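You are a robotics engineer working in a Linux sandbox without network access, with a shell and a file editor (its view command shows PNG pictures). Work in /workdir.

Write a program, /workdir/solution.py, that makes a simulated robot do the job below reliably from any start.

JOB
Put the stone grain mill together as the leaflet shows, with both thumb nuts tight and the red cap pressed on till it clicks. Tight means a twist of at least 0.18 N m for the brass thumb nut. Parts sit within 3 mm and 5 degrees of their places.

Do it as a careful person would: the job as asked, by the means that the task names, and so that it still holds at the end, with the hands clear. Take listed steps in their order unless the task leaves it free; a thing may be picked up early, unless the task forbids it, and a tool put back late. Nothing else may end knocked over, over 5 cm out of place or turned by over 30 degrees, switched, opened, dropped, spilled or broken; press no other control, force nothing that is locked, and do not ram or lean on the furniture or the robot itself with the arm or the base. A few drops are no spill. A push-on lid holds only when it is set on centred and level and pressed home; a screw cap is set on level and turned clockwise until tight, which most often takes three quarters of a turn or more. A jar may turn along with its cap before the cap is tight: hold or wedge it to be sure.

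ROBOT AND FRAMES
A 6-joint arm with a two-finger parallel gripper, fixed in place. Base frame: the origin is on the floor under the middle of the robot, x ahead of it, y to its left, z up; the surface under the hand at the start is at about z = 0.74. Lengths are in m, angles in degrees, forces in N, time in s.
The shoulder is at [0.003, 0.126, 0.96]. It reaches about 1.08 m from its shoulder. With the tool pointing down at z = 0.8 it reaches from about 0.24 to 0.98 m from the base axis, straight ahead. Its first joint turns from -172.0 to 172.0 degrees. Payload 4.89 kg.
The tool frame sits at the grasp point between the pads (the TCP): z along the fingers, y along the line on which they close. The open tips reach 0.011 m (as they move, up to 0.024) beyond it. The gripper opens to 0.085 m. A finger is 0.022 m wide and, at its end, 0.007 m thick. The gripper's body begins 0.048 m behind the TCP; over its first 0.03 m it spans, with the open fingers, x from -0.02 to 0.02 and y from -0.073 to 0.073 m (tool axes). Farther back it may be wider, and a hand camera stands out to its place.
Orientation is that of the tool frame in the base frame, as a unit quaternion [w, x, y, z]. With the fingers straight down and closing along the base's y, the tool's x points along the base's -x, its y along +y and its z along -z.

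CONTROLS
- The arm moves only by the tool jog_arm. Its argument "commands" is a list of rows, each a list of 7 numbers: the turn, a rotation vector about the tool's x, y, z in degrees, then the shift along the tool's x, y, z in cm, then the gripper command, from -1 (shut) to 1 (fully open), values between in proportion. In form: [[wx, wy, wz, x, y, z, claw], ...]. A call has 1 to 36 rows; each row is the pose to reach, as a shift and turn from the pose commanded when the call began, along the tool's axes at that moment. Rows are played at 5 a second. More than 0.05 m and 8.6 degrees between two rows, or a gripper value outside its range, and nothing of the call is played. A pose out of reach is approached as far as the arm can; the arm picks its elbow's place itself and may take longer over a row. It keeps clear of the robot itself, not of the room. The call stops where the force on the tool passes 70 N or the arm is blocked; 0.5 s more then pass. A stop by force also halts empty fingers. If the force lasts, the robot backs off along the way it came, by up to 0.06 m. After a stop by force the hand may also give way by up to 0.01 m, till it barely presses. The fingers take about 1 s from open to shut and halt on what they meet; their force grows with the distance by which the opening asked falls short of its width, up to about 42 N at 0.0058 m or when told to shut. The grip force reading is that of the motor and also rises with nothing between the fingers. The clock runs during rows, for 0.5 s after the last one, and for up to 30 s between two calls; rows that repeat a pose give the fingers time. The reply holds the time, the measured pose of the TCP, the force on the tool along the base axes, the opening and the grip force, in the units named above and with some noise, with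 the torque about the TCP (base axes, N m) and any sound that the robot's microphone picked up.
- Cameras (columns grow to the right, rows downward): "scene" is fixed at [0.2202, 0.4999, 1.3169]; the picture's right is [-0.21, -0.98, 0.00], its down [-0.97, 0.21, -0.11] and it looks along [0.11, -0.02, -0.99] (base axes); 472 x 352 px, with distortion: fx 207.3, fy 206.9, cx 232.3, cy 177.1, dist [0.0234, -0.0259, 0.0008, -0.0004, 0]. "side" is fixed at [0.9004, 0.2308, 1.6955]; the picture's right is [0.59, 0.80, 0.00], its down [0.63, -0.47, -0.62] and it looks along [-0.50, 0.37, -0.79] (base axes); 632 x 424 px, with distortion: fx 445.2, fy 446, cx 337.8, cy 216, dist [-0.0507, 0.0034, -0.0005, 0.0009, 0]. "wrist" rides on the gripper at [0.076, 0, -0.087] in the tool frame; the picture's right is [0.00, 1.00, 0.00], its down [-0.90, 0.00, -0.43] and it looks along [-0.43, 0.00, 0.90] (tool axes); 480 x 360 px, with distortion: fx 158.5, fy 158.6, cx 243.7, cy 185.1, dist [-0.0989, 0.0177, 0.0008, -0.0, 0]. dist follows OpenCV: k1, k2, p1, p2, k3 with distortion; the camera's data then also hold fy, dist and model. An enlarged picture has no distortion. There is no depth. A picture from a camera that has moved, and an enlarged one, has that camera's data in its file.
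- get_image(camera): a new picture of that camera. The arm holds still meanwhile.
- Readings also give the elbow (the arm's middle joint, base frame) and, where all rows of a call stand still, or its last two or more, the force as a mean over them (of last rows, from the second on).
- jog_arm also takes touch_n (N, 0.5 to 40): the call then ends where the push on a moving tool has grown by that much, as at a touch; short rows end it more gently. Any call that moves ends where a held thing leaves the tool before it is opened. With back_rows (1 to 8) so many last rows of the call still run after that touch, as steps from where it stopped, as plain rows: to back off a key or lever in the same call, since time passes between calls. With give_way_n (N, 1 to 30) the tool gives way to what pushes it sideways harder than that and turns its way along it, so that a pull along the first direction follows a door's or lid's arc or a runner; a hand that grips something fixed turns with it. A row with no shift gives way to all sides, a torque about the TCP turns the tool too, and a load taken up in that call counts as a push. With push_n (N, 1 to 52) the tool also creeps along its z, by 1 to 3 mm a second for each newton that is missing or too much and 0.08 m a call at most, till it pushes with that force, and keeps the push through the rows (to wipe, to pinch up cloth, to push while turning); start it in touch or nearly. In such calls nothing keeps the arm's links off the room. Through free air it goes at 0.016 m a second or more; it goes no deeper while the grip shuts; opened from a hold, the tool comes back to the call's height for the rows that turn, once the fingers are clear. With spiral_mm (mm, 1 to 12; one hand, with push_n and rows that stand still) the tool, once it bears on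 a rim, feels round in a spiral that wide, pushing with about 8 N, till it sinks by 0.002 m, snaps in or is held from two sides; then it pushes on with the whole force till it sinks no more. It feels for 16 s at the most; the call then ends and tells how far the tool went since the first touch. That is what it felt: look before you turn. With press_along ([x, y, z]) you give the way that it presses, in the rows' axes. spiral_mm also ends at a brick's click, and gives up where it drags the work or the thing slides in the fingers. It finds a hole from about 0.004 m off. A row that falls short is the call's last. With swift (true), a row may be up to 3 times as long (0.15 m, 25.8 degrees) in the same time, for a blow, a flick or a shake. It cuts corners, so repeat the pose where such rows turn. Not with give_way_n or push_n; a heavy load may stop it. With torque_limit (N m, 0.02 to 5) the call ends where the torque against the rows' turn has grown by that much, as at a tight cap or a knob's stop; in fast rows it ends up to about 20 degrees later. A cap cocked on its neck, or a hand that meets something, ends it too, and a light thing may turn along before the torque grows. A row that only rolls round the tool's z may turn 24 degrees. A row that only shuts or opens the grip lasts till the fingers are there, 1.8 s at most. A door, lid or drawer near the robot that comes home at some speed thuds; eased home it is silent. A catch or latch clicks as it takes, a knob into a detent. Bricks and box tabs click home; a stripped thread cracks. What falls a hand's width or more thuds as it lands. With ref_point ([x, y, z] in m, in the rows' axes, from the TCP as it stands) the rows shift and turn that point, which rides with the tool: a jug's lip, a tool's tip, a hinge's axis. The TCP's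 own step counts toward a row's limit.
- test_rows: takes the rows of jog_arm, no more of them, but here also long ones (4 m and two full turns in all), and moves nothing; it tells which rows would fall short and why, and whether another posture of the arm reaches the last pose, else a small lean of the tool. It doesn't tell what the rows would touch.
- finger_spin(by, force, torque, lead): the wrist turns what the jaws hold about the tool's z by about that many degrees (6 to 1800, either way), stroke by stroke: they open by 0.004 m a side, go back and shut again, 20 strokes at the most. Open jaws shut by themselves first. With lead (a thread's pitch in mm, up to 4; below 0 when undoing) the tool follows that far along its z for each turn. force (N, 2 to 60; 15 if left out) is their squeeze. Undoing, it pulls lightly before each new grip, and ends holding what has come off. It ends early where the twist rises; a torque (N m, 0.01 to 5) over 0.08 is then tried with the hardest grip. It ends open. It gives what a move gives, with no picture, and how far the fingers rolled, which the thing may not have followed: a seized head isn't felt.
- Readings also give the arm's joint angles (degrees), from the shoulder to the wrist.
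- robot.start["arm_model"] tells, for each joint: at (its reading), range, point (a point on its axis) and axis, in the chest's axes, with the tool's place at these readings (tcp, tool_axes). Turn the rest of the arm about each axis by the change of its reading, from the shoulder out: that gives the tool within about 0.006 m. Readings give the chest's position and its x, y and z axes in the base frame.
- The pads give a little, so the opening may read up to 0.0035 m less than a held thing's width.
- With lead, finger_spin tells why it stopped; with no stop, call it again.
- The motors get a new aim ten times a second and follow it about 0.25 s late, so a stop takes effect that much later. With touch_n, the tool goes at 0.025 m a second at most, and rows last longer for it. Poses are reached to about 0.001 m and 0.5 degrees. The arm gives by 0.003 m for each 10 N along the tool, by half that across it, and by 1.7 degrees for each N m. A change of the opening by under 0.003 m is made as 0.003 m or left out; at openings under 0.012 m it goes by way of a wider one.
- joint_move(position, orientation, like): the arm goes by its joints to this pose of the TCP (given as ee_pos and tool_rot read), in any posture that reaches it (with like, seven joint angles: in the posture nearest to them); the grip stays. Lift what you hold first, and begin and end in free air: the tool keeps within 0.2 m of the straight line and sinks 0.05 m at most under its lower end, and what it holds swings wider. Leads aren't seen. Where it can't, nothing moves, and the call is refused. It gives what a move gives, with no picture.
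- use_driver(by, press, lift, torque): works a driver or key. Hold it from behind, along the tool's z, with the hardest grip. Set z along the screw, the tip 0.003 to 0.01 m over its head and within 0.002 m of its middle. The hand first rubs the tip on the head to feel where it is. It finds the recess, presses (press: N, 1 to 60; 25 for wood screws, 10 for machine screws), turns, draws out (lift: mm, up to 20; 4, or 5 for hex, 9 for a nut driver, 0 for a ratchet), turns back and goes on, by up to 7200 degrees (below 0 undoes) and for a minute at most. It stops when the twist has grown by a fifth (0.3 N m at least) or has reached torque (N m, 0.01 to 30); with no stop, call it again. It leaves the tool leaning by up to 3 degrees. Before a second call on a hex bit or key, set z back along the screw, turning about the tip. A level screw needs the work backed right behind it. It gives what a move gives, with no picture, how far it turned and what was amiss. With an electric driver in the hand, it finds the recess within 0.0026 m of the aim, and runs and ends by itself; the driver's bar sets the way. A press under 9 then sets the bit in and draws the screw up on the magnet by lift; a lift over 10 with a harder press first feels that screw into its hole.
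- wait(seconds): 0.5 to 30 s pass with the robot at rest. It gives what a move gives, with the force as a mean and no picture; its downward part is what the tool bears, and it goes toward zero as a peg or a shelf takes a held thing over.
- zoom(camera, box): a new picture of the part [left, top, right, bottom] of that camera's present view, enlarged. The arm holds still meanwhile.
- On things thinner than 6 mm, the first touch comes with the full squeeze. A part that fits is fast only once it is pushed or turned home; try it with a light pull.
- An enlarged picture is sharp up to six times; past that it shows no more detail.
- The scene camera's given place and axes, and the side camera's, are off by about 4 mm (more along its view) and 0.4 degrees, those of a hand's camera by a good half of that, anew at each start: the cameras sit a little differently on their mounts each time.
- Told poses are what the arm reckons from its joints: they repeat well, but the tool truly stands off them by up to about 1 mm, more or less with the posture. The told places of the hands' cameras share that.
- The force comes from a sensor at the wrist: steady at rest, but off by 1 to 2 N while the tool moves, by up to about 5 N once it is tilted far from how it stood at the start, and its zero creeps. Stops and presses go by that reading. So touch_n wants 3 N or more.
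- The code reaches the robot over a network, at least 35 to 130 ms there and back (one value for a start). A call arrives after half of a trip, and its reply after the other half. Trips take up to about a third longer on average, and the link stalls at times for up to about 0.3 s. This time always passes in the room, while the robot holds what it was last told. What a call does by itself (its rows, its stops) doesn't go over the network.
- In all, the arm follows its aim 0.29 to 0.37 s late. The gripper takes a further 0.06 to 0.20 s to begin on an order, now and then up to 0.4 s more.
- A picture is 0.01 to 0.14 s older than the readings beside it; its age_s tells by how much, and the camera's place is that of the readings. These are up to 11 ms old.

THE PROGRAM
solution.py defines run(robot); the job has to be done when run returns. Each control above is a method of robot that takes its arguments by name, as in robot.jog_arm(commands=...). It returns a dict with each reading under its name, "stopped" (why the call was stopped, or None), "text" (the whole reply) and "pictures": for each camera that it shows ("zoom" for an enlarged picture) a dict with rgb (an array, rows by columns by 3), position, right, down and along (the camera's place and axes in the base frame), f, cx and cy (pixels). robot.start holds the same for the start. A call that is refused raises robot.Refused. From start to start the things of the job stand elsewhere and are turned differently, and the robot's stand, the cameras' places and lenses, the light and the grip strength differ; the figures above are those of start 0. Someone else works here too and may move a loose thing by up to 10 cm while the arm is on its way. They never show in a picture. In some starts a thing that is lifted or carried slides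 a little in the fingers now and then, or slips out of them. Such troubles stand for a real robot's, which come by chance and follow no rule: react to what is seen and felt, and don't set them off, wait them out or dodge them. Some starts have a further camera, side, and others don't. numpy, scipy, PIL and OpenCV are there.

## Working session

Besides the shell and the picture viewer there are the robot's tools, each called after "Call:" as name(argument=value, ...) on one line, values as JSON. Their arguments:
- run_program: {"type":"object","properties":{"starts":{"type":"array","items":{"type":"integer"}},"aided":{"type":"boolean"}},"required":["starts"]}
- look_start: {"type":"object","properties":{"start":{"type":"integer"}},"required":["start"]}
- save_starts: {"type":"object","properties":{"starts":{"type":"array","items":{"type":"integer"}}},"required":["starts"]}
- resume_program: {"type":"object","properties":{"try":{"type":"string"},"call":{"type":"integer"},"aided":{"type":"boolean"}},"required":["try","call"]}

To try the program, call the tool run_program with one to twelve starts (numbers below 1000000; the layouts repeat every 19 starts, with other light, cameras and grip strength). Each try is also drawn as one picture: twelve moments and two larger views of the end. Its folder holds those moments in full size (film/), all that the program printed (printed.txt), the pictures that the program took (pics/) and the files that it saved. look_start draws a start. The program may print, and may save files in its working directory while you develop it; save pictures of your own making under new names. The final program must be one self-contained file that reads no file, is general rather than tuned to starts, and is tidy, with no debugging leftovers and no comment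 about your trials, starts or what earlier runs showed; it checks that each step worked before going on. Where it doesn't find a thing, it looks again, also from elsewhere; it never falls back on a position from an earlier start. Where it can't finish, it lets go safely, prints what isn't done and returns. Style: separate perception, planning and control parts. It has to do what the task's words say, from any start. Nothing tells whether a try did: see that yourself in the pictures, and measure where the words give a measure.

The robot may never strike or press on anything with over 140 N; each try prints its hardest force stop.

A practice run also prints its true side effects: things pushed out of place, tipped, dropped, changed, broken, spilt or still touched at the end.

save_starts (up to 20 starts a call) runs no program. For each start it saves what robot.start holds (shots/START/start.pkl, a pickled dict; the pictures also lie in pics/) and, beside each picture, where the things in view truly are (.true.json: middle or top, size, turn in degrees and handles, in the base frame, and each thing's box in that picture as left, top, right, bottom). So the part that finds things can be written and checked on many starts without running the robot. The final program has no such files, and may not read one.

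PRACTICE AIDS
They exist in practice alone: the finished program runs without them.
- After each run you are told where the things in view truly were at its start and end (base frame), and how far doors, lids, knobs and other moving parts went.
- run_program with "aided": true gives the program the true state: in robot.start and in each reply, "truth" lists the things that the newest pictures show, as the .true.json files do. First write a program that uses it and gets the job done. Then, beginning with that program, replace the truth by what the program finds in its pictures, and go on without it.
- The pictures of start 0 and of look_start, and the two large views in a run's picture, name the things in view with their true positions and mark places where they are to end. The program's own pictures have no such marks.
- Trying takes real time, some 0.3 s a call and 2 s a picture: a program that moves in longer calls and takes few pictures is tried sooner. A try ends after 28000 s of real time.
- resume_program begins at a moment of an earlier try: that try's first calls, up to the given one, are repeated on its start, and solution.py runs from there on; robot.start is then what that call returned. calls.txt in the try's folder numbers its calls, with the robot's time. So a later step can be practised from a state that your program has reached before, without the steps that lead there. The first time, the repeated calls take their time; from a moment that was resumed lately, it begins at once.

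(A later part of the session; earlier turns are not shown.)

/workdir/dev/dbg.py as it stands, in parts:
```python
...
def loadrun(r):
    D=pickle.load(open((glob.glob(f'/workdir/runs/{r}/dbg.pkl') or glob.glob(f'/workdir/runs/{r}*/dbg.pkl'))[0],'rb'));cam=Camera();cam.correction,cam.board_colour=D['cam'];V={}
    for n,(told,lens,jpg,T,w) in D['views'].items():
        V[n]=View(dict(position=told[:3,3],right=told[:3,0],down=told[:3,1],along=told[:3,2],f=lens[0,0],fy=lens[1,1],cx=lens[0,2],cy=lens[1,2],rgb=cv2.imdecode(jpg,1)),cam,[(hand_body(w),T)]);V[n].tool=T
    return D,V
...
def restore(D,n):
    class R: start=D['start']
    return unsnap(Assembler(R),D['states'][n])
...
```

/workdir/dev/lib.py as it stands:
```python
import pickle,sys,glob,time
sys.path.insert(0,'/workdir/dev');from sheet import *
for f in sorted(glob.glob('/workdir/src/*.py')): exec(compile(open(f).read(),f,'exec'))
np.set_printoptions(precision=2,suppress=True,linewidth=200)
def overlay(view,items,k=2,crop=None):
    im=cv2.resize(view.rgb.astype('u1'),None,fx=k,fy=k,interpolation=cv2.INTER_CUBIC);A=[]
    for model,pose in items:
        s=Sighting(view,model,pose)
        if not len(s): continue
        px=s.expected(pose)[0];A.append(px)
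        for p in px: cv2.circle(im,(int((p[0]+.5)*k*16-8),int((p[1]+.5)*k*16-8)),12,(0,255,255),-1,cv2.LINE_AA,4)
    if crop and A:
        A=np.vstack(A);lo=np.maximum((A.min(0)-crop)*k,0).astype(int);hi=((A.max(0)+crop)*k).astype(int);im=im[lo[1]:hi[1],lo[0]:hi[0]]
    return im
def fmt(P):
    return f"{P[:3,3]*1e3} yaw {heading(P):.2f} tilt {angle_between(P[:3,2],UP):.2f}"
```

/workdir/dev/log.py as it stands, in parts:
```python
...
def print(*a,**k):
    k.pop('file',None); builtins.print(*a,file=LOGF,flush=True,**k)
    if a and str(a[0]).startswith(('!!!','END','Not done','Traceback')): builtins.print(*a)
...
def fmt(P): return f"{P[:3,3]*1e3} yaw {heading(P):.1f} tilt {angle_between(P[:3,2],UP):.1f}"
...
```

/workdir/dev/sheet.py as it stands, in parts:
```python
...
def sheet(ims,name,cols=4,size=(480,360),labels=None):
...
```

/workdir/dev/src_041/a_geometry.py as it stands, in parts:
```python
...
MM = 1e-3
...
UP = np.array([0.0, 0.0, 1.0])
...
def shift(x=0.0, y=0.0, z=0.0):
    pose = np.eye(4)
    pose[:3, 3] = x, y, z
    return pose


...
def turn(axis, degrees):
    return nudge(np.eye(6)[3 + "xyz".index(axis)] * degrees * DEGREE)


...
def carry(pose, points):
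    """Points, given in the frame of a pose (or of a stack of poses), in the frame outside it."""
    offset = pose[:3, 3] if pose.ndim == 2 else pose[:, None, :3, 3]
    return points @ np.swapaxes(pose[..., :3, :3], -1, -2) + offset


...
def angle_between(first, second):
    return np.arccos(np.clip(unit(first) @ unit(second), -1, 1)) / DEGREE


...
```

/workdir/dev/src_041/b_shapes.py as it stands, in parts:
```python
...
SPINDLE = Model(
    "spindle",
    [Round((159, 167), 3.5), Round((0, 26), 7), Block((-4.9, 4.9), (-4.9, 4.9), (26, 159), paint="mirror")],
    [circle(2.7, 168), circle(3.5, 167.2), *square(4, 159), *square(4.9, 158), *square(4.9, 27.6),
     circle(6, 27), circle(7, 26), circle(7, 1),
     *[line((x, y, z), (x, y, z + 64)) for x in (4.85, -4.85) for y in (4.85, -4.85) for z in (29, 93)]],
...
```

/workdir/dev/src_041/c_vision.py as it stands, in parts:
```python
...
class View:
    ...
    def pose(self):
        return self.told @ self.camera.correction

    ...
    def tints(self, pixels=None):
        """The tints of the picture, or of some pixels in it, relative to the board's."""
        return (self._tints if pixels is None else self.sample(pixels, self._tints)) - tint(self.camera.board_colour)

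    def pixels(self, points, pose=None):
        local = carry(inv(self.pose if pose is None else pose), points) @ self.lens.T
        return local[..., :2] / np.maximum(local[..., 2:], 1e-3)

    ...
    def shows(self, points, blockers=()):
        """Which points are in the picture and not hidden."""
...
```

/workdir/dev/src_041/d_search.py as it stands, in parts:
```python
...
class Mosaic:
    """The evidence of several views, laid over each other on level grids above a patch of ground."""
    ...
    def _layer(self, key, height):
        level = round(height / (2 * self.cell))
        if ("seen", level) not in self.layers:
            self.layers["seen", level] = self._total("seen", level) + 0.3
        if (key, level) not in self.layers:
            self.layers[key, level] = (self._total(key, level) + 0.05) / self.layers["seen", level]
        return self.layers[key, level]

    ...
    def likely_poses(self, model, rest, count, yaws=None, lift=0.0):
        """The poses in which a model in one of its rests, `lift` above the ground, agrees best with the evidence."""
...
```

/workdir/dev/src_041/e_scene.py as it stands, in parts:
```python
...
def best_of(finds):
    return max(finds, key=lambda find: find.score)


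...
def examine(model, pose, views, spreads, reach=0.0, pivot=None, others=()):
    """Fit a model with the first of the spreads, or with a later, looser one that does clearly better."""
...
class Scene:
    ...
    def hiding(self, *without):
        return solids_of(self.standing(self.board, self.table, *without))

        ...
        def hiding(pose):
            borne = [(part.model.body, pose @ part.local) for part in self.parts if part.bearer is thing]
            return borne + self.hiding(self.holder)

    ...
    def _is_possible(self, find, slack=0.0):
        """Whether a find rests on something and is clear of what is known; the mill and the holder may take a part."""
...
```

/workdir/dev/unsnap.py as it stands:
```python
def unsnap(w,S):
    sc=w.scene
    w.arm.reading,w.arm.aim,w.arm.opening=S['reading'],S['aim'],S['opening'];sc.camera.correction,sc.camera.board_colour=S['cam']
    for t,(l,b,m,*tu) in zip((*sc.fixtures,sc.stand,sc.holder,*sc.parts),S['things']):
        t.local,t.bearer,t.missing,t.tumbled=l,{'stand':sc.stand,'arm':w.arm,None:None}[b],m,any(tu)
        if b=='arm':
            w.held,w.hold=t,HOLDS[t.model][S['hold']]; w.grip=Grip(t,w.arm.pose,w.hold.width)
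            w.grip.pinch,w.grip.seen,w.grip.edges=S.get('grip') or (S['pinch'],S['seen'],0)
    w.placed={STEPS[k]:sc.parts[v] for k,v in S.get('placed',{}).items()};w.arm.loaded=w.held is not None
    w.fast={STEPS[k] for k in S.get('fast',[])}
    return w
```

View /workdir/m2.png

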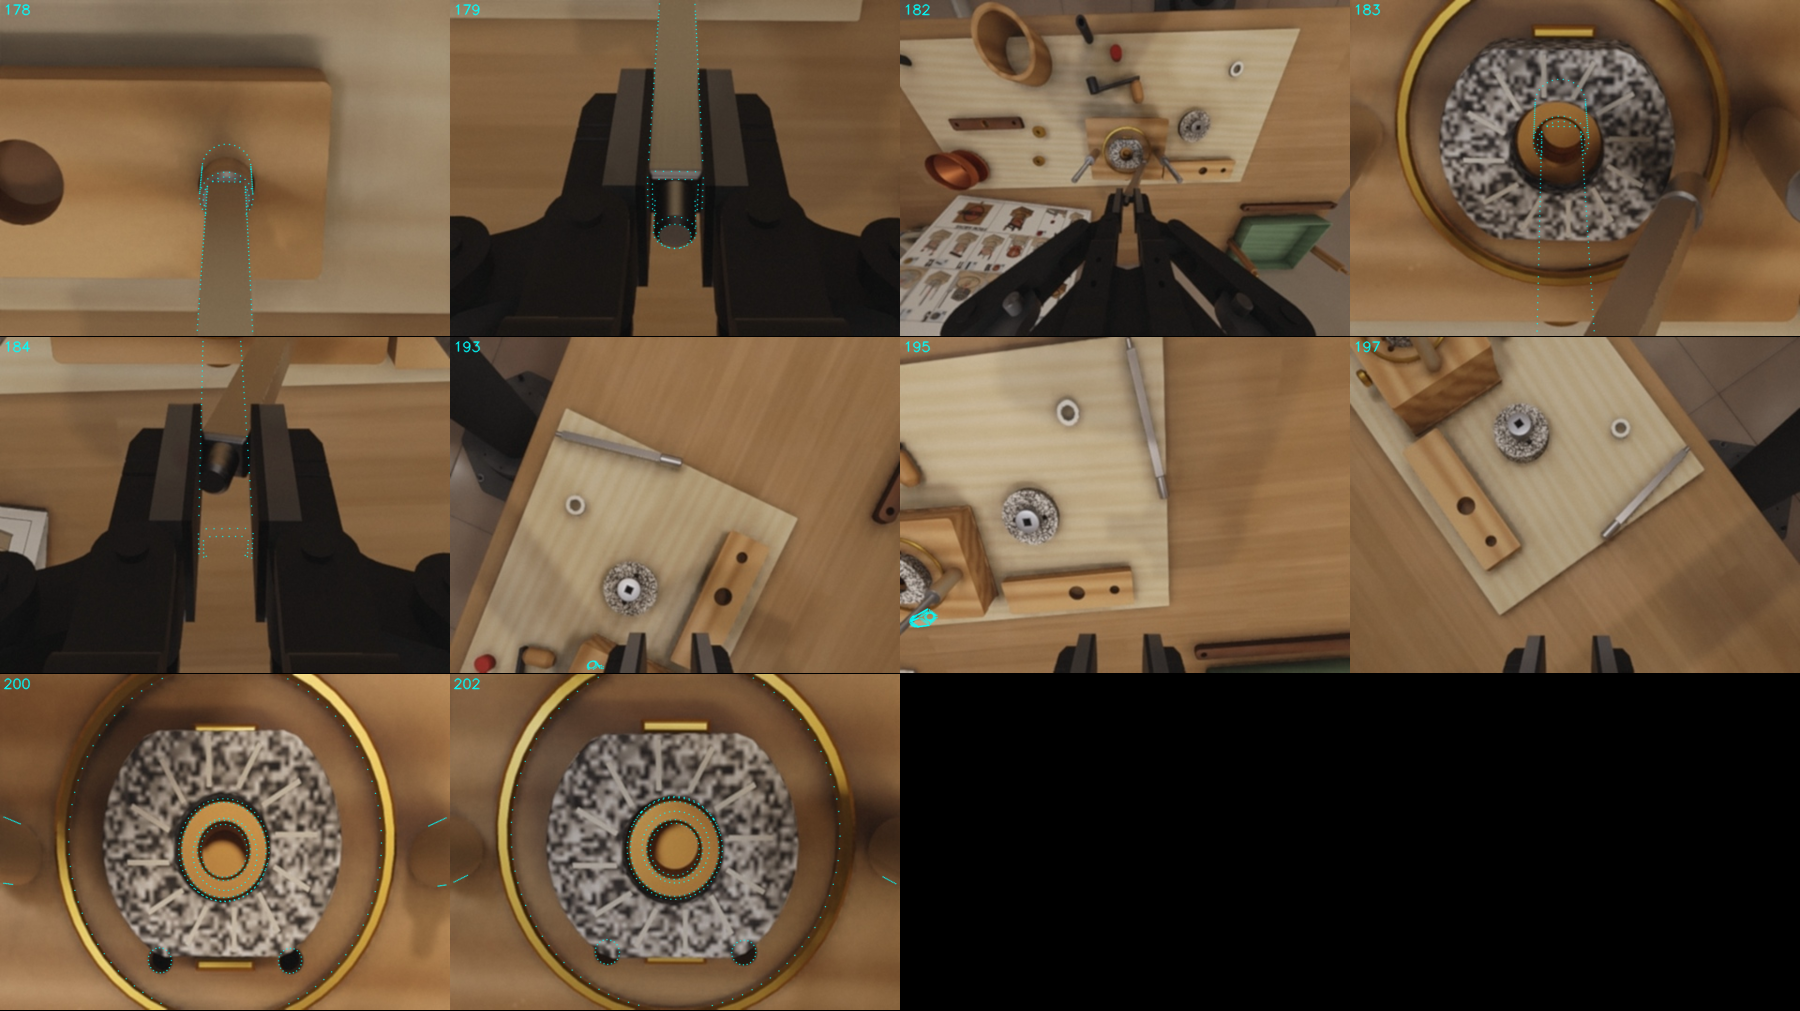

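View /workdir/m1.png

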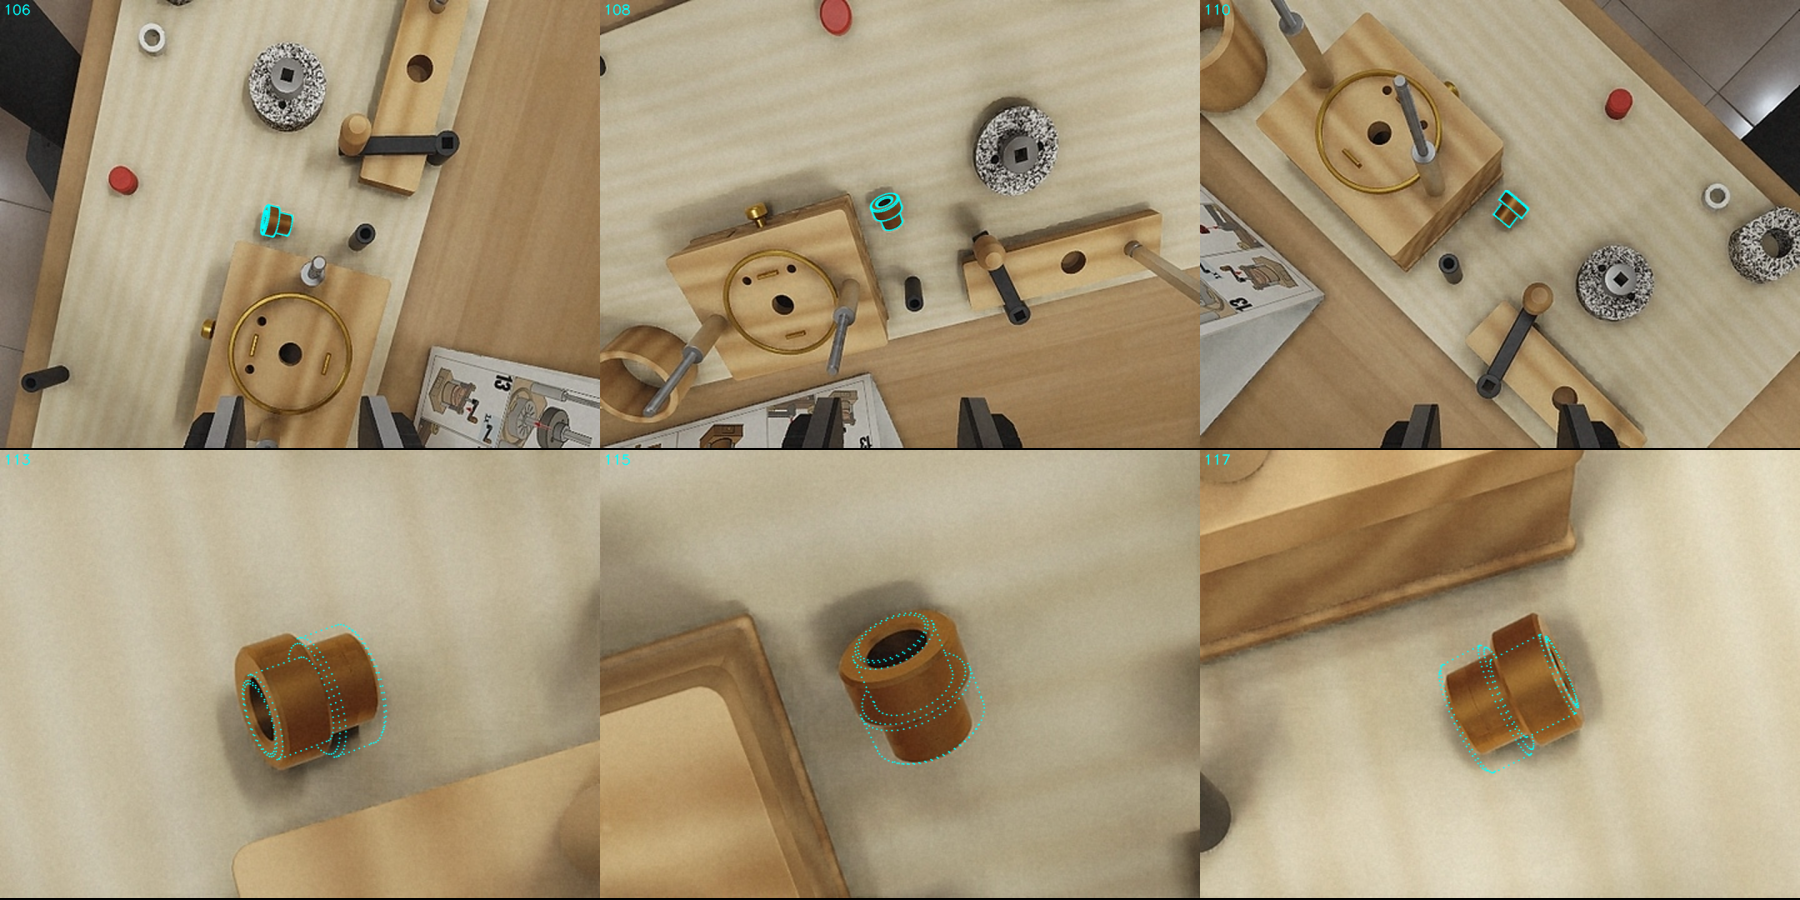

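```bash
cd /workdir; cat > dev/t201.py <<'E'
exec(open('/workdir/dev/dbg.py').read().split("if __name__")[0])
D,V=loadrun('043_start201')
A=restore(D,190);S=A.scene
th=[t for t in S.parts if t.model is SPINDLE][0]
print(fmt(th.pose),th.middle,th.tumbled, S.board.pose[:3,3])
views=[V[n] for n in (193,195,197)]
last=th.middle*[1,1,0]+S.ground*UP
mos=Mosaic(views,last[:2]-.22,last[:2]+.22,S.ground)
for rest in range(5):
  for lift in (0,-12):
    for p in mos.likely_poses(SPINDLE,rest,5 if not lift else 2,lift=lift*MM):
        f=examine(SPINDLE,p,views,S.RESTING,4*MM,others=S.hiding(S.holder))
        m=carry(f.pose,SPINDLE.body.middle)
        if norm(m[:2]-[.08,.516])<.04: print(rest,lift,m*1e3,fmt(f.pose),'e%.2f p%.2f s%.2f'%f[2:],f.sure,S._is_possible(f)); best=f if rest==1 and lift==0 and ('best' not in dir() or f.score>best.score) else (best if 'best' in dir() else f)
sheet([overlay(v,[(SPINDLE,best.pose)],k=4,crop=20) for v in views],'/workdir/m1.png',cols=3,size=(600,600))
E
python3 dev/t201.py
```

```text
[121.65 608.97 774.3 ] yaw 87.87 tilt 0.37 [0.12 0.61 0.86] True [0.48 0.6  0.75]Traceback (most recent call last):
  File "/workdir/dev/t201.py", line 15, in <module>
    sheet([overlay(v,[(SPINDLE,best.pose)],k=4,crop=20) for v in views],'/workdir/m1.png',cols=3,size=(600,600))
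                               ^^^^
NameError: name 'best' is not defined. Did you mean: 'rest'?
```

```bash
cd /workdir; cat > dev/t201.py <<'E'
exec(open('/workdir/dev/dbg.py').read().split("if __name__")[0])
D,V=loadrun('043_start201')
A=restore(D,190);S=A.scene
th=[t for t in S.parts if t.model is SPINDLE][0]
views=[V[n] for n in (193,195,197)]
last=th.middle*[1,1,0]+S.ground*UP
mos=Mosaic(views,last[:2]-.22,last[:2]+.22,S.ground)
P=mos.likely_poses(SPINDLE,1,40)
for i,p in enumerate(P):
    f=examine(SPINDLE,p,views,S.RESTING,4*MM,others=S.hiding(S.holder))
    m=carry(f.pose,SPINDLE.body.middle)
    print(i,m*1e3,fmt(f.pose),'e%.2f p%.2f s%.2f'%f[2:],f.sure,S._is_possible(f), '<<<' if norm(m[:2]-[.08,.516])<.03 else '')
L=[mos._layer(k,0.01) for k in (3,4,5,'mirror','board','seen')]
sheet([cv2.cvtColor((np.clip(l[::-1]/l.max(),0,1)*255).astype('u1'),cv2.COLOR_GRAY2RGB) for l in L],'/workdir/m1.png',cols=3,size=(500,500))
E
python3 dev/t201.py
```

```text
0 [235.29 688.42 760.47] [151.8  688.81 761.57] yaw 89.73 tilt 90.76 e0.51 p0.94 s0.89 True True 
1 [202.03 688.6  760.15] [285.52 688.39 761.47] yaw -90.15 tilt 90.91 e0.51 p0.93 s1.00 True True 
2 [200.98 688.52 760.29] [117.49 689.2  761.67] yaw 89.53 tilt 90.95 e0.53 p0.94 s0.89 True True 
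3 [230.9  688.01 761.19] [314.38 687.89 762.83] yaw -90.09 tilt 91.12 e0.49 p0.94 s1.00 False True 
4 [215.53 688.11 760.93] [299.02 687.97 762.43] yaw -90.10 tilt 91.03 e0.50 p0.94 s1.00 True True 
5 [213.56 688.54 760.31] [130.07 689.21 761.74] yaw 89.54 tilt 90.98 e0.52 p0.94 s0.89 True True 
6 [243.21 688.34 760.21] [159.72 688.73 761.47] yaw 89.73 tilt 90.86 e0.51 p0.94 s0.82 True True 
7 [259.64 688.16 760.86] [343.13 688.02 762.15] yaw -90.10 tilt 90.88 e0.47 p0.94 s0.91 False False 
8 [192.18 688.15 761.27] [275.66 687.12 762.7 ] yaw -90.71 tilt 90.97 e0.48 p0.94 s1.00 False True 
9 [187.81 688.39 761.04] [104.32 688.62 762.52] yaw 89.85 tilt 91.02 e0.50 p0.94 s0.89 False True 
10 [174.54 688.5  760.36] [ 91.06 688.9  761.89] yaw 89.73 tilt 91.04 e0.48 p0.94 s0.90 False True 
11 [240.26 688.16 759.87] [323.75 688.22 761.24] yaw -89.96 tilt 90.94 e0.46 p0.94 s1.00 False True 
12 [ 59.2  513.13 759.53] [ 61.76 596.58 760.68] yaw -1.76 tilt 90.79 e0.43 p0.94 s0.75 False True <<<
13 [ 62.95 570.59 756.68] [ 69.75 487.37 757.5 ] yaw -175.32 tilt 90.56 e0.41 p0.86 s0.84 False True 
14 [ 62.53 584.51 757.9 ] [ 69.15 501.28 759.11] yaw -175.45 tilt 90.83 e0.40 p0.86 s0.84 False True 
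15 [ 64.28 547.79 756.48] [ 70.71 464.54 757.58] yaw -175.59 tilt 90.75 e0.39 p0.86 s0.84 False True 
16 [ 66.41 515.48 753.93] [ 68.8  432.01 754.44] yaw -178.37 tilt 90.35 e0.44 p0.83 s0.83 False True <<<
17 [174.81 688.74 760.83] [258.3  688.1  762.11] yaw -90.43 tilt 90.88 e0.42 p0.92 s1.00 False True 
18 [ 55.96 682.63 755.75] [ 54.43 599.15 757.05] yaw 178.95 tilt 90.89 e0.41 p0.96 s0.79 False True 
19 [ 61.35 574.39 756.27] [ 52.73 657.43 757.63] yaw 5.93 tilt 90.93 e0.38 p0.88 s0.85 False True 
20 [ 58.79 652.63 758.84] [ 59.51 569.15 760.4 ] yaw -179.50 tilt 91.07 e0.42 p0.93 s0.79 False True 
21 [ 57.93 643.56 757.81] [ 54.55 726.99 758.99] yaw 2.32 tilt 90.81 e0.39 p0.92 s0.84 False True 
22 [ 55.8  682.09 755.59] [ 54.6  765.57 757.04] yaw 0.83 tilt 90.99 e0.40 p0.97 s0.83 False True 
23 [ 59.93 604.06 757.62] [ 53.43 687.3  758.75] yaw 4.46 tilt 90.77 e0.40 p0.88 s0.84 False True 
24 [164.43 688.51 760.72] [ 80.94 688.91 762.07] yaw 89.72 tilt 90.93 e0.44 p0.93 s0.91 False True 
25 [ 58.91 625.23 758.32] [ 61.09 541.78 759.95] yaw -178.50 tilt 91.12 e0.41 p0.92 s0.81 False True 
26 [ 64.26 537.08 756.65] [ 70.59 453.83 757.88] yaw -175.65 tilt 90.84 e0.38 p0.87 s0.84 False True <<<
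27 [ 56.03 671.4  756.22] [ 54.79 754.88 757.58] yaw 0.85 tilt 90.94 e0.40 p0.96 s0.83 False True 
28 [ 57.46 653.55 757.63] [ 54.72 737.   758.86] yaw 1.89 tilt 90.84 e0.41 p0.93 s0.84 False True 
29 [236.42 694.07 759.87] [153.34 702.29 761.33] yaw 84.36 tilt 91.00 e0.45 p0.91 s0.78 False True 
30 [ 62.88 543.37 757.22] [ 68.12 626.7  758.35] yaw -3.60 tilt 90.78 e0.41 p0.88 s0.80 False True 
31 [226.23 690.27 758.27] [144.13 675.13 759.77] yaw 100.45 tilt 91.02 e0.40 p0.92 s0.78 False True 
32 [ 59.34 616.95 758.3 ] [ 62.08 533.51 759.83] yaw -178.12 tilt 91.05 e0.39 p0.91 s0.85 False True 
33 [ 61.09 596.11 759.68] [ 66.33 512.79 761.26] yaw -176.41 tilt 91.08 e0.39 p0.88 s0.84 False True 
34 [ 58.04 635.47 757.53] [ 54.07 718.87 758.5 ] yaw 2.73 tilt 90.66 e0.38 p0.91 s0.84 False True 
35 [ 59.7  613.18 757.79] [ 53.76 696.46 758.93] yaw 4.09 tilt 90.78 e0.40 p0.88 s0.84 False True 
36 [ 58.77 643.81 759.25] [ 59.93 560.33 760.83] yaw -179.21 tilt 91.08 e0.40 p0.93 s0.80 False True 
37 [ 63.38 524.43 757.62] [ 68.7  607.76 758.64] yaw -3.65 tilt 90.70 e0.37 p0.87 s0.79 False True <<<
38 [ 56.8  587.53 757.34] [ 55.01 671.   758.66] yaw 1.23 tilt 90.90 e0.37 p0.96 s0.84 False True 
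39 [ 61.92 566.24 756.1 ] [ 52.96 649.25 757.51] yaw 6.16 tilt 90.97 e0.39 p0.88 s0.85 False True 
```

View /workdir/m1.png

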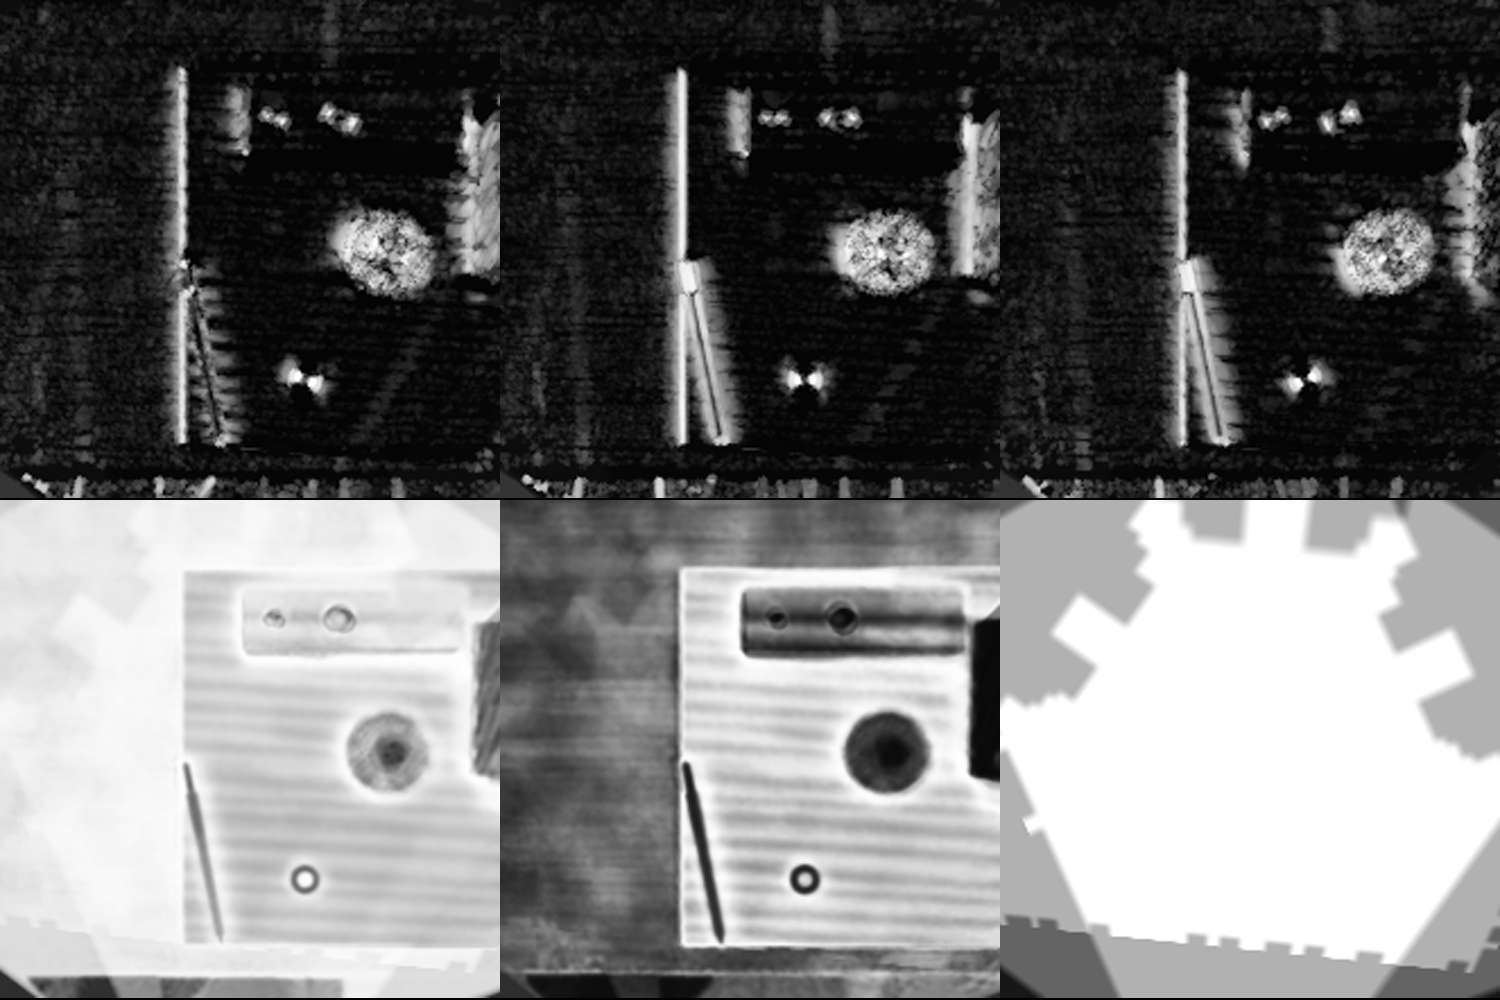

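```bash
cd /workdir; grep -l "spindle found.*tilt \(8\|9\)" runs/*/log.txt | wc -l; cat > dev/t202.py <<'E'
exec(open('/workdir/dev/dbg.py').read().split("if __name__")[0])
import re,os
out=[]
for f in sorted(glob.glob('/workdir/runs/*/log.txt')):
    r=f.split('/')[-2]; L=open(f).read()
    hits=re.findall(r"spindle found \[(.*?)\] yaw (\S+) tilt (\S+) cpu \d+ \[\(\[(.*?)\], (\d+)\)\]",L)
    if not hits or not os.path.exists(f.replace('log.txt','dbg.pkl')): continue
    res=[]
    for m,yaw,tilt,tm,tt in hits:
        m=np.array(m.split(),float)/1e3; tm=np.array(eval(tm)); res.append(('ok' if norm((m-tm)[:2])<.01 else 'BAD')+tt)
    try: D,V=loadrun(r)
    except Exception as e: print(r,res,e); continue
    T=[]
    for n,name,P,P0,vs in D['ov']:
        if name=='spindle' and abs(P[2,2])<.5:
            mid=carry(P,SPINDLE.body.middle)
            if any(norm((mid-eval(h[3]))[:2])<.004 for h in hits):
                pts=carry(P,np.c_[np.zeros((20,2)),np.linspace(.035,.15,20)])+.004*UP
                for v in vs:
                    s=V[v].shows(pts)
                    if s.sum()>8: T.append(np.median(V[v].tints(V[v].pixels(pts[s])).reshape(-1,3),axis=0))
    T=np.unique(np.round(T,2),axis=0) if T else []
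    print(r,res,len(T), (np.min(T,0),np.median(T,0),np.max(T,0)) if len(T) else '')
E
python3 dev/t202.py 2>&1 | sed 's/array//g; s/, dtype=float32//g' | cut -c1-200
```

```text
3
031_start119 ['BAD55', 'BAD55'] 0 
032_start119 ['ok55'] 0 
034_start133 ['BAD0', 'BAD0', 'BAD0', 'BAD0', 'BAD0', 'BAD0', 'BAD0', 'BAD0'] 0 
043_start201 ['BAD91', 'BAD91', 'BAD91', 'BAD91', 'BAD91', 'BAD91', 'BAD91'] 0 
```

```bash
cd /workdir; ls runs | cut -d_ -f1 | sort | uniq -c | tr '\n' ' '; df -h . | tail -1; ls dev; cat dev/x11.py; sed -n 60,125p dev/log.py
```

```text
      1 002       1 003       1 004       6 005       4 006       1 007       1 008       1 009       3 010       8 011       8 012       1 013       2 014       1 015       2 016       2 017       1 018       2 019       2 020       2 021       4 022       8 023       1 024       1 025       8 026      12 027       6 028       1 029       1 030      12 031       1 032       1 033      12 034      12 035       1 036       1 037      12 038      12 039      12 040       1 041      12 042      12 043 /dev/vda        252G   12G   71G  14% /
alib.py
base.py
build.sh
cal2.pkl
cal4.pkl
cal_all.pkl
dbg.py
dims.py
dims3.py
ed.py
fit0.py
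kin.py
leaf_all.pkl
lib.py
log.py
mosaic.py
old_b_models.py
resume.py
scene0.pkl
scene1.pkl
scene10.pkl
scene11.pkl
scene12.pkl
scene13.pkl
scene14.pkl
scene15.pkl
scene16.pkl
scene17.pkl
scene18.pkl
scene2.pkl
scene3.pkl
scene4.pkl
scene5.pkl
scene6.pkl
scene7.pkl
scene8.pkl
scene9.pkl
scenes.py
searches.py
sheet.py
src_023
src_026
src_027
src_028
src_031
src_034
src_035
src_039
src_041
surveys.py
t183.py
t201.py
t202.py
t_board.py
t_board2.py
t_c1.py
t_c2.py
t_c3.py
t_c4.py
t_c5.py
t_cal.py
t_dims1.py
t_dims2.py
t_edges.py
t_fallen.py
t_fetch.py
t_find.py
t_grip.py
t_hand.py
t_hand2.py
t_kin.py
t_l.py
t_leaf.py
t_map.py
t_nan.py
t_ortho.py
t_paint.py
t_plan.py
t_plan2.py
t_plan3.py
t_plan4.py
t_scene.py
t_show.py
t_show2.py
t_stand.py
t_stats.py
t_world.py
tab.py
truths.py
unsnap.py
x1.py
x10.py
x11.py
x2.py
x3.py
x4.py
x5.py
x6.py
x7.py
x8.py
x9.py

# forced drops while carrying
RNG=[];PLAN={};LEFT=[None]
_g=Worker.grasp
def g_(w,thing,seat):
    _g(w,thing,seat)
    if not RNG:
        RNG.append(np.random.default_rng(int(w.arm.robot.start['pictures']['wrist']['rgb'].sum())))
        for i in RNG[0].choice(15,3,replace=False): PLAN[w.scene.parts[i]]=int(RNG[0].integers(3,30))
    LEFT[0]=PLAN.pop(thing,None)
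Worker.grasp=g_
_f=Arm.follow
def f_(a,poses,rest=2,**guard):
    if a.loaded and LEFT[0] is not None and len(poses):
        if len(poses)<LEFT[0]: LEFT[0]-=len(poses)
        else:
            k=LEFT[0]; LEFT[0]=None
            rows=[a._row(p) for p in poses[:k]]; a.opening=min(W.hold.width+12*MM,OPEN)
            rows+=[a._row(p) for p in (poses+poses[-1:]*3)[k:k+3]]
            a.loaded=False; a.reading=a._call('jog_arm',commands=rows); a.aim=a.pose
            print('!!! FORCED DROP',W.held.model.name,(inv(W.scene.stand.pose)@W.held.pose)[:3,3]*1e3)
            raise Dropped('forced')
    return _f(a,poses,rest,**guard)
Arm.follow=f_
_rg=Worker.regroup
def rg(w): print('!!! SETBACK',w.setback,f'#{w.arm.robot.n}'); _rg(w)
Worker.regroup=rg
def a_look(w,v,*a):
    v.n=NPIC[0]; VIEWS[v.n]=(v.told,v.lens,cv2.imencode('.jpg',v.rgb.astype('u1'),[1,97])[1],w.arm.pose,w.arm.width)
def a_survey(w,r): print('  cam',stepf(SAME,w.scene.camera.correction),'stand',fmt(w.scene.stand.pose),'missing',[t.model.name for t in w.scene.missing])
def a_pick(w,r,t,s): print('  held',t.model.name,'hold',HOLDS[t.model].index(w.hold),'w %.1f'%(w.arm.width*1e3),'lean %.0f'%np.degrees(np.arcsin(w.arm.pose[2,0])),'F',w.arm.force)
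def a_lower(w,r,st): print('  LOWER',w.held.model.name,'gap %.1f'%((w.held.pose-st.poses[0])[2,3]*1e3),'in stand',fmt(inv(w.scene.stand.pose)@w.held.pose),'F',w.arm.force)
def a_align(a,r,tool,p):
    if W.held: print('  trim err',(carry(a.pose,p)-carry(tool,p))*1e3,stepf(tool,a.pose)[3:])
def a_inspect(w,r,st):
    L=inv(w.scene.stand.pose)@r; m=min((stepf(st.place,p) for p in st.model.turned(L,2)),key=lambda s:norm(s[3:])); print('  INSPECT',st.model.name,m)
    T=TRUTH['last']; S=[t for t in T if 'stand' in t['name']]
    for t in T if S else []:
        d=carry(inv(shift(*S[0]['centre'][:2],S[0]['foot_top_z'][0])@turn('z',S[0]['yaw'])),np.array(t['centre']))*1e3
        if TN.get(t['name']) is st.model and norm(np.array(t['centre'])-carry(r,st.model.body.middle))<.03: print('  TRUE',t['name'],d.round(1),'foot',round((t['foot_top_z'][0]-S[0]['foot_top_z'][0])*1e3),'yaw',t['yaw']-S[0]['yaw'],'tilt',t['tilt'],'| stand',S[0]['centre'],S[0]['yaw'])
def a_review(sc,r,*a):
    if not r: print('  review missing',[t.model.name for t in sc.missing])
_mh=Worker.measure_held
def mh(w):
    l=w.held.local; r=_mh(w); T=[t for t in TRUTH['last'] if TN.get(t['name']) is w.held.model and norm(t['centre']-w.held.middle)<.03]; P=w.grip.pinch
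    print('    in hand','SLID'*r,'d',stepf(P,w.held.local@inv(l)@P),*[f"true-believed {(w.arm.pose@P)[:3,:3].T@(t['centre']-w.held.middle)*1e3} tilt {t['tilt']}/{angle_between(w.held.pose[:3,2],UP):.1f}" for t in T]); return r
Worker.measure_held=mh
wrap(Worker,'look',after=a_look,say=False); wrap(Worker,'survey',True,a_survey); _fm=Worker.find_missing
def fm(w):
    M=w.scene.missing
    if M:
        STATES[w.arm.robot.n]=snap(w); t0=time.process_time()
        print('find_missing',[t.model.name for t in M],f'#{w.arm.robot.n}'); QUIET[0]+=1; REV[0]=0
        try: _fm(w)
        finally: QUIET[0]-=1
        for t in M:
            print('  ',t.model.name,'STILL MISSING' if t.missing else 'found '+fmt(shift(z=-w.scene.ground)@t.pose@shift(*t.model.body.middle)),'cpu %.0f'%(time.process_time()-t0),[(x['centre'],x['tilt']) for x in TRUTH['last'] if TN.get(x['name']) is t.model])
            if not t.missing: OV.append((NPIC[0],t.model.name,t.pose,t.pose,sorted(VIEWS)[-3:]))
Worker.find_missing=fm
wrap(Worker,'pick',after=a_pick); wrap(Worker,'set_down'); wrap(Worker,'put_away'); wrap(Worker,'abandon'); wrap(Assembler,'inspect',after=a_inspect); wrap(Assembler,'place'); wrap(Assembler,'spin_nut'); wrap(Assembler,'press_cap'); wrap(Assembler,'push_drawer'); wrap(Assembler,'shift_stand'); wrap(Scene,'review',True,a_review,False)
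wrap(Worker,'lower',after=a_lower,say=False); wrap(Arm,'trim',after=a_align,say=False); wrap(Assembler,'do')
_init=Worker.__init__
def init(self,robot):
    global W
    W=self; _init(self,robot)
Worker.__init__=init
STATES={}
def snap(w):
    sc=w.scene; ths=(*sc.fixtures,sc.stand,sc.holder,*sc.parts)
    return dict(things=[(t.local,'stand' if t.bearer is sc.stand else 'arm' if t.bearer else None,t.missing,t.tumbled) for t in ths],reading={k:v for k,v in w.arm.reading.items() if k not in('pictures','truth')},aim=w.arm.aim,opening=w.arm.opening,
        placed={STEPS.index(k):sc.parts.index(v) for k,v in w.placed.items()},fast=[STEPS.index(k) for k in w.fast],grip=(w.grip.pinch,w.grip.seen,w.grip.edges) if w.held else None,hold=HOLDS[w.held.model].index(w.hold) if w.held else None,cam=(sc.camera.correction,sc.camera.board_colour))
for nm in ('do','place','pick','inspect'):
    def mk(f):
        def g(self,*a,**k):
            STATES[self.arm.robot.n]=snap(self); return f(self,*a,**k)
        return g
    setattr(Assembler,nm,mk(getattr(Assembler,nm)))
_run=run
def run(robot):
    t0=time.time()
    try: _run(Spy(robot))
    except Exception: print(traceback.format_exc(limit=-3))
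    print('END real %.0f s, cpu %.0f, sim %.0f s, calls %d'%(time.time()-t0,time.process_time(),W.arm.reading['t'],W.arm.robot.n))
    pickle.dump(dict(views=VIEWS,ov=OV,states={**STATES,'end':snap(W)},start=W.arm.robot.start,cam=(W.scene.camera.correction,W.scene.camera.board_colour)),open('dbg.pkl','wb'))
```

```bash
cd /workdir; cat > dev/t203.py <<'E'
exec(open('/workdir/dev/dbg.py').read().split("if __name__")[0])
D,V=loadrun('043_start201')
A=restore(D,190);S=A.scene
views=[V[n] for n in (193,195,197)]
fs=[]
for yaw in (11,191):
  P=shift(.08,.516,S.ground)@turn('z',yaw)@shift(*-carry(SPINDLE.rests[1],SPINDLE.body.middle)*[1,1,0])@SPINDLE.rests[1]
  f=examine(SPINDLE,P,views,S.RESTING,4*MM,others=S.hiding(S.holder));print(fmt(f.pose),f[2:]);fs.append(f)
f=best_of(fs)
pts=carry(f.pose,np.c_[np.zeros((20,2)),np.linspace(.035,.15,20)])+.004*UP
for n,v in V.items():
    s=v.shows(pts)
    if n>190 and s.sum()>8: print(n,np.median(v.tints(v.pixels(pts[s])).reshape(-1,3),axis=0), angle_between(v.eye-pts[10],UP).round())
sheet([overlay(v,[(SPINDLE,f.pose)],k=4,crop=20) for v in views],'/workdir/m1.png',cols=3,size=(600,600))
E
python3 dev/t203.py
```

```text
[ 64.28 597.88 760.27] yaw 11.39 tilt 91.40 (0.5118408880268727, np.float64(0.7877554422997414), 0.7494252873563219)
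[ 97.43 434.52 759.65] yaw -168.65 tilt 90.78 (0.48734754313906187, np.float64(0.7884103060985098), 0.8390804597701149)
193 [ 0.01 -0.09 -0.19] 23.0
195 [ 0.1  -0.09 -0.19] 4.0
197 [ 0.15 -0.1  -0.21] 26.0
217 [-0.07 -0.08 -0.18] 19.0
229 [-0.23 -0.08 -0.16] 30.0
291 [-0.07 -0.08 -0.18] 19.0
303 [-0.19 -0.08 -0.16] 29.0
320 [-0.14 -0.08 -0.17] 19.0
332 [-0.1  -0.08 -0.17] 30.0
```

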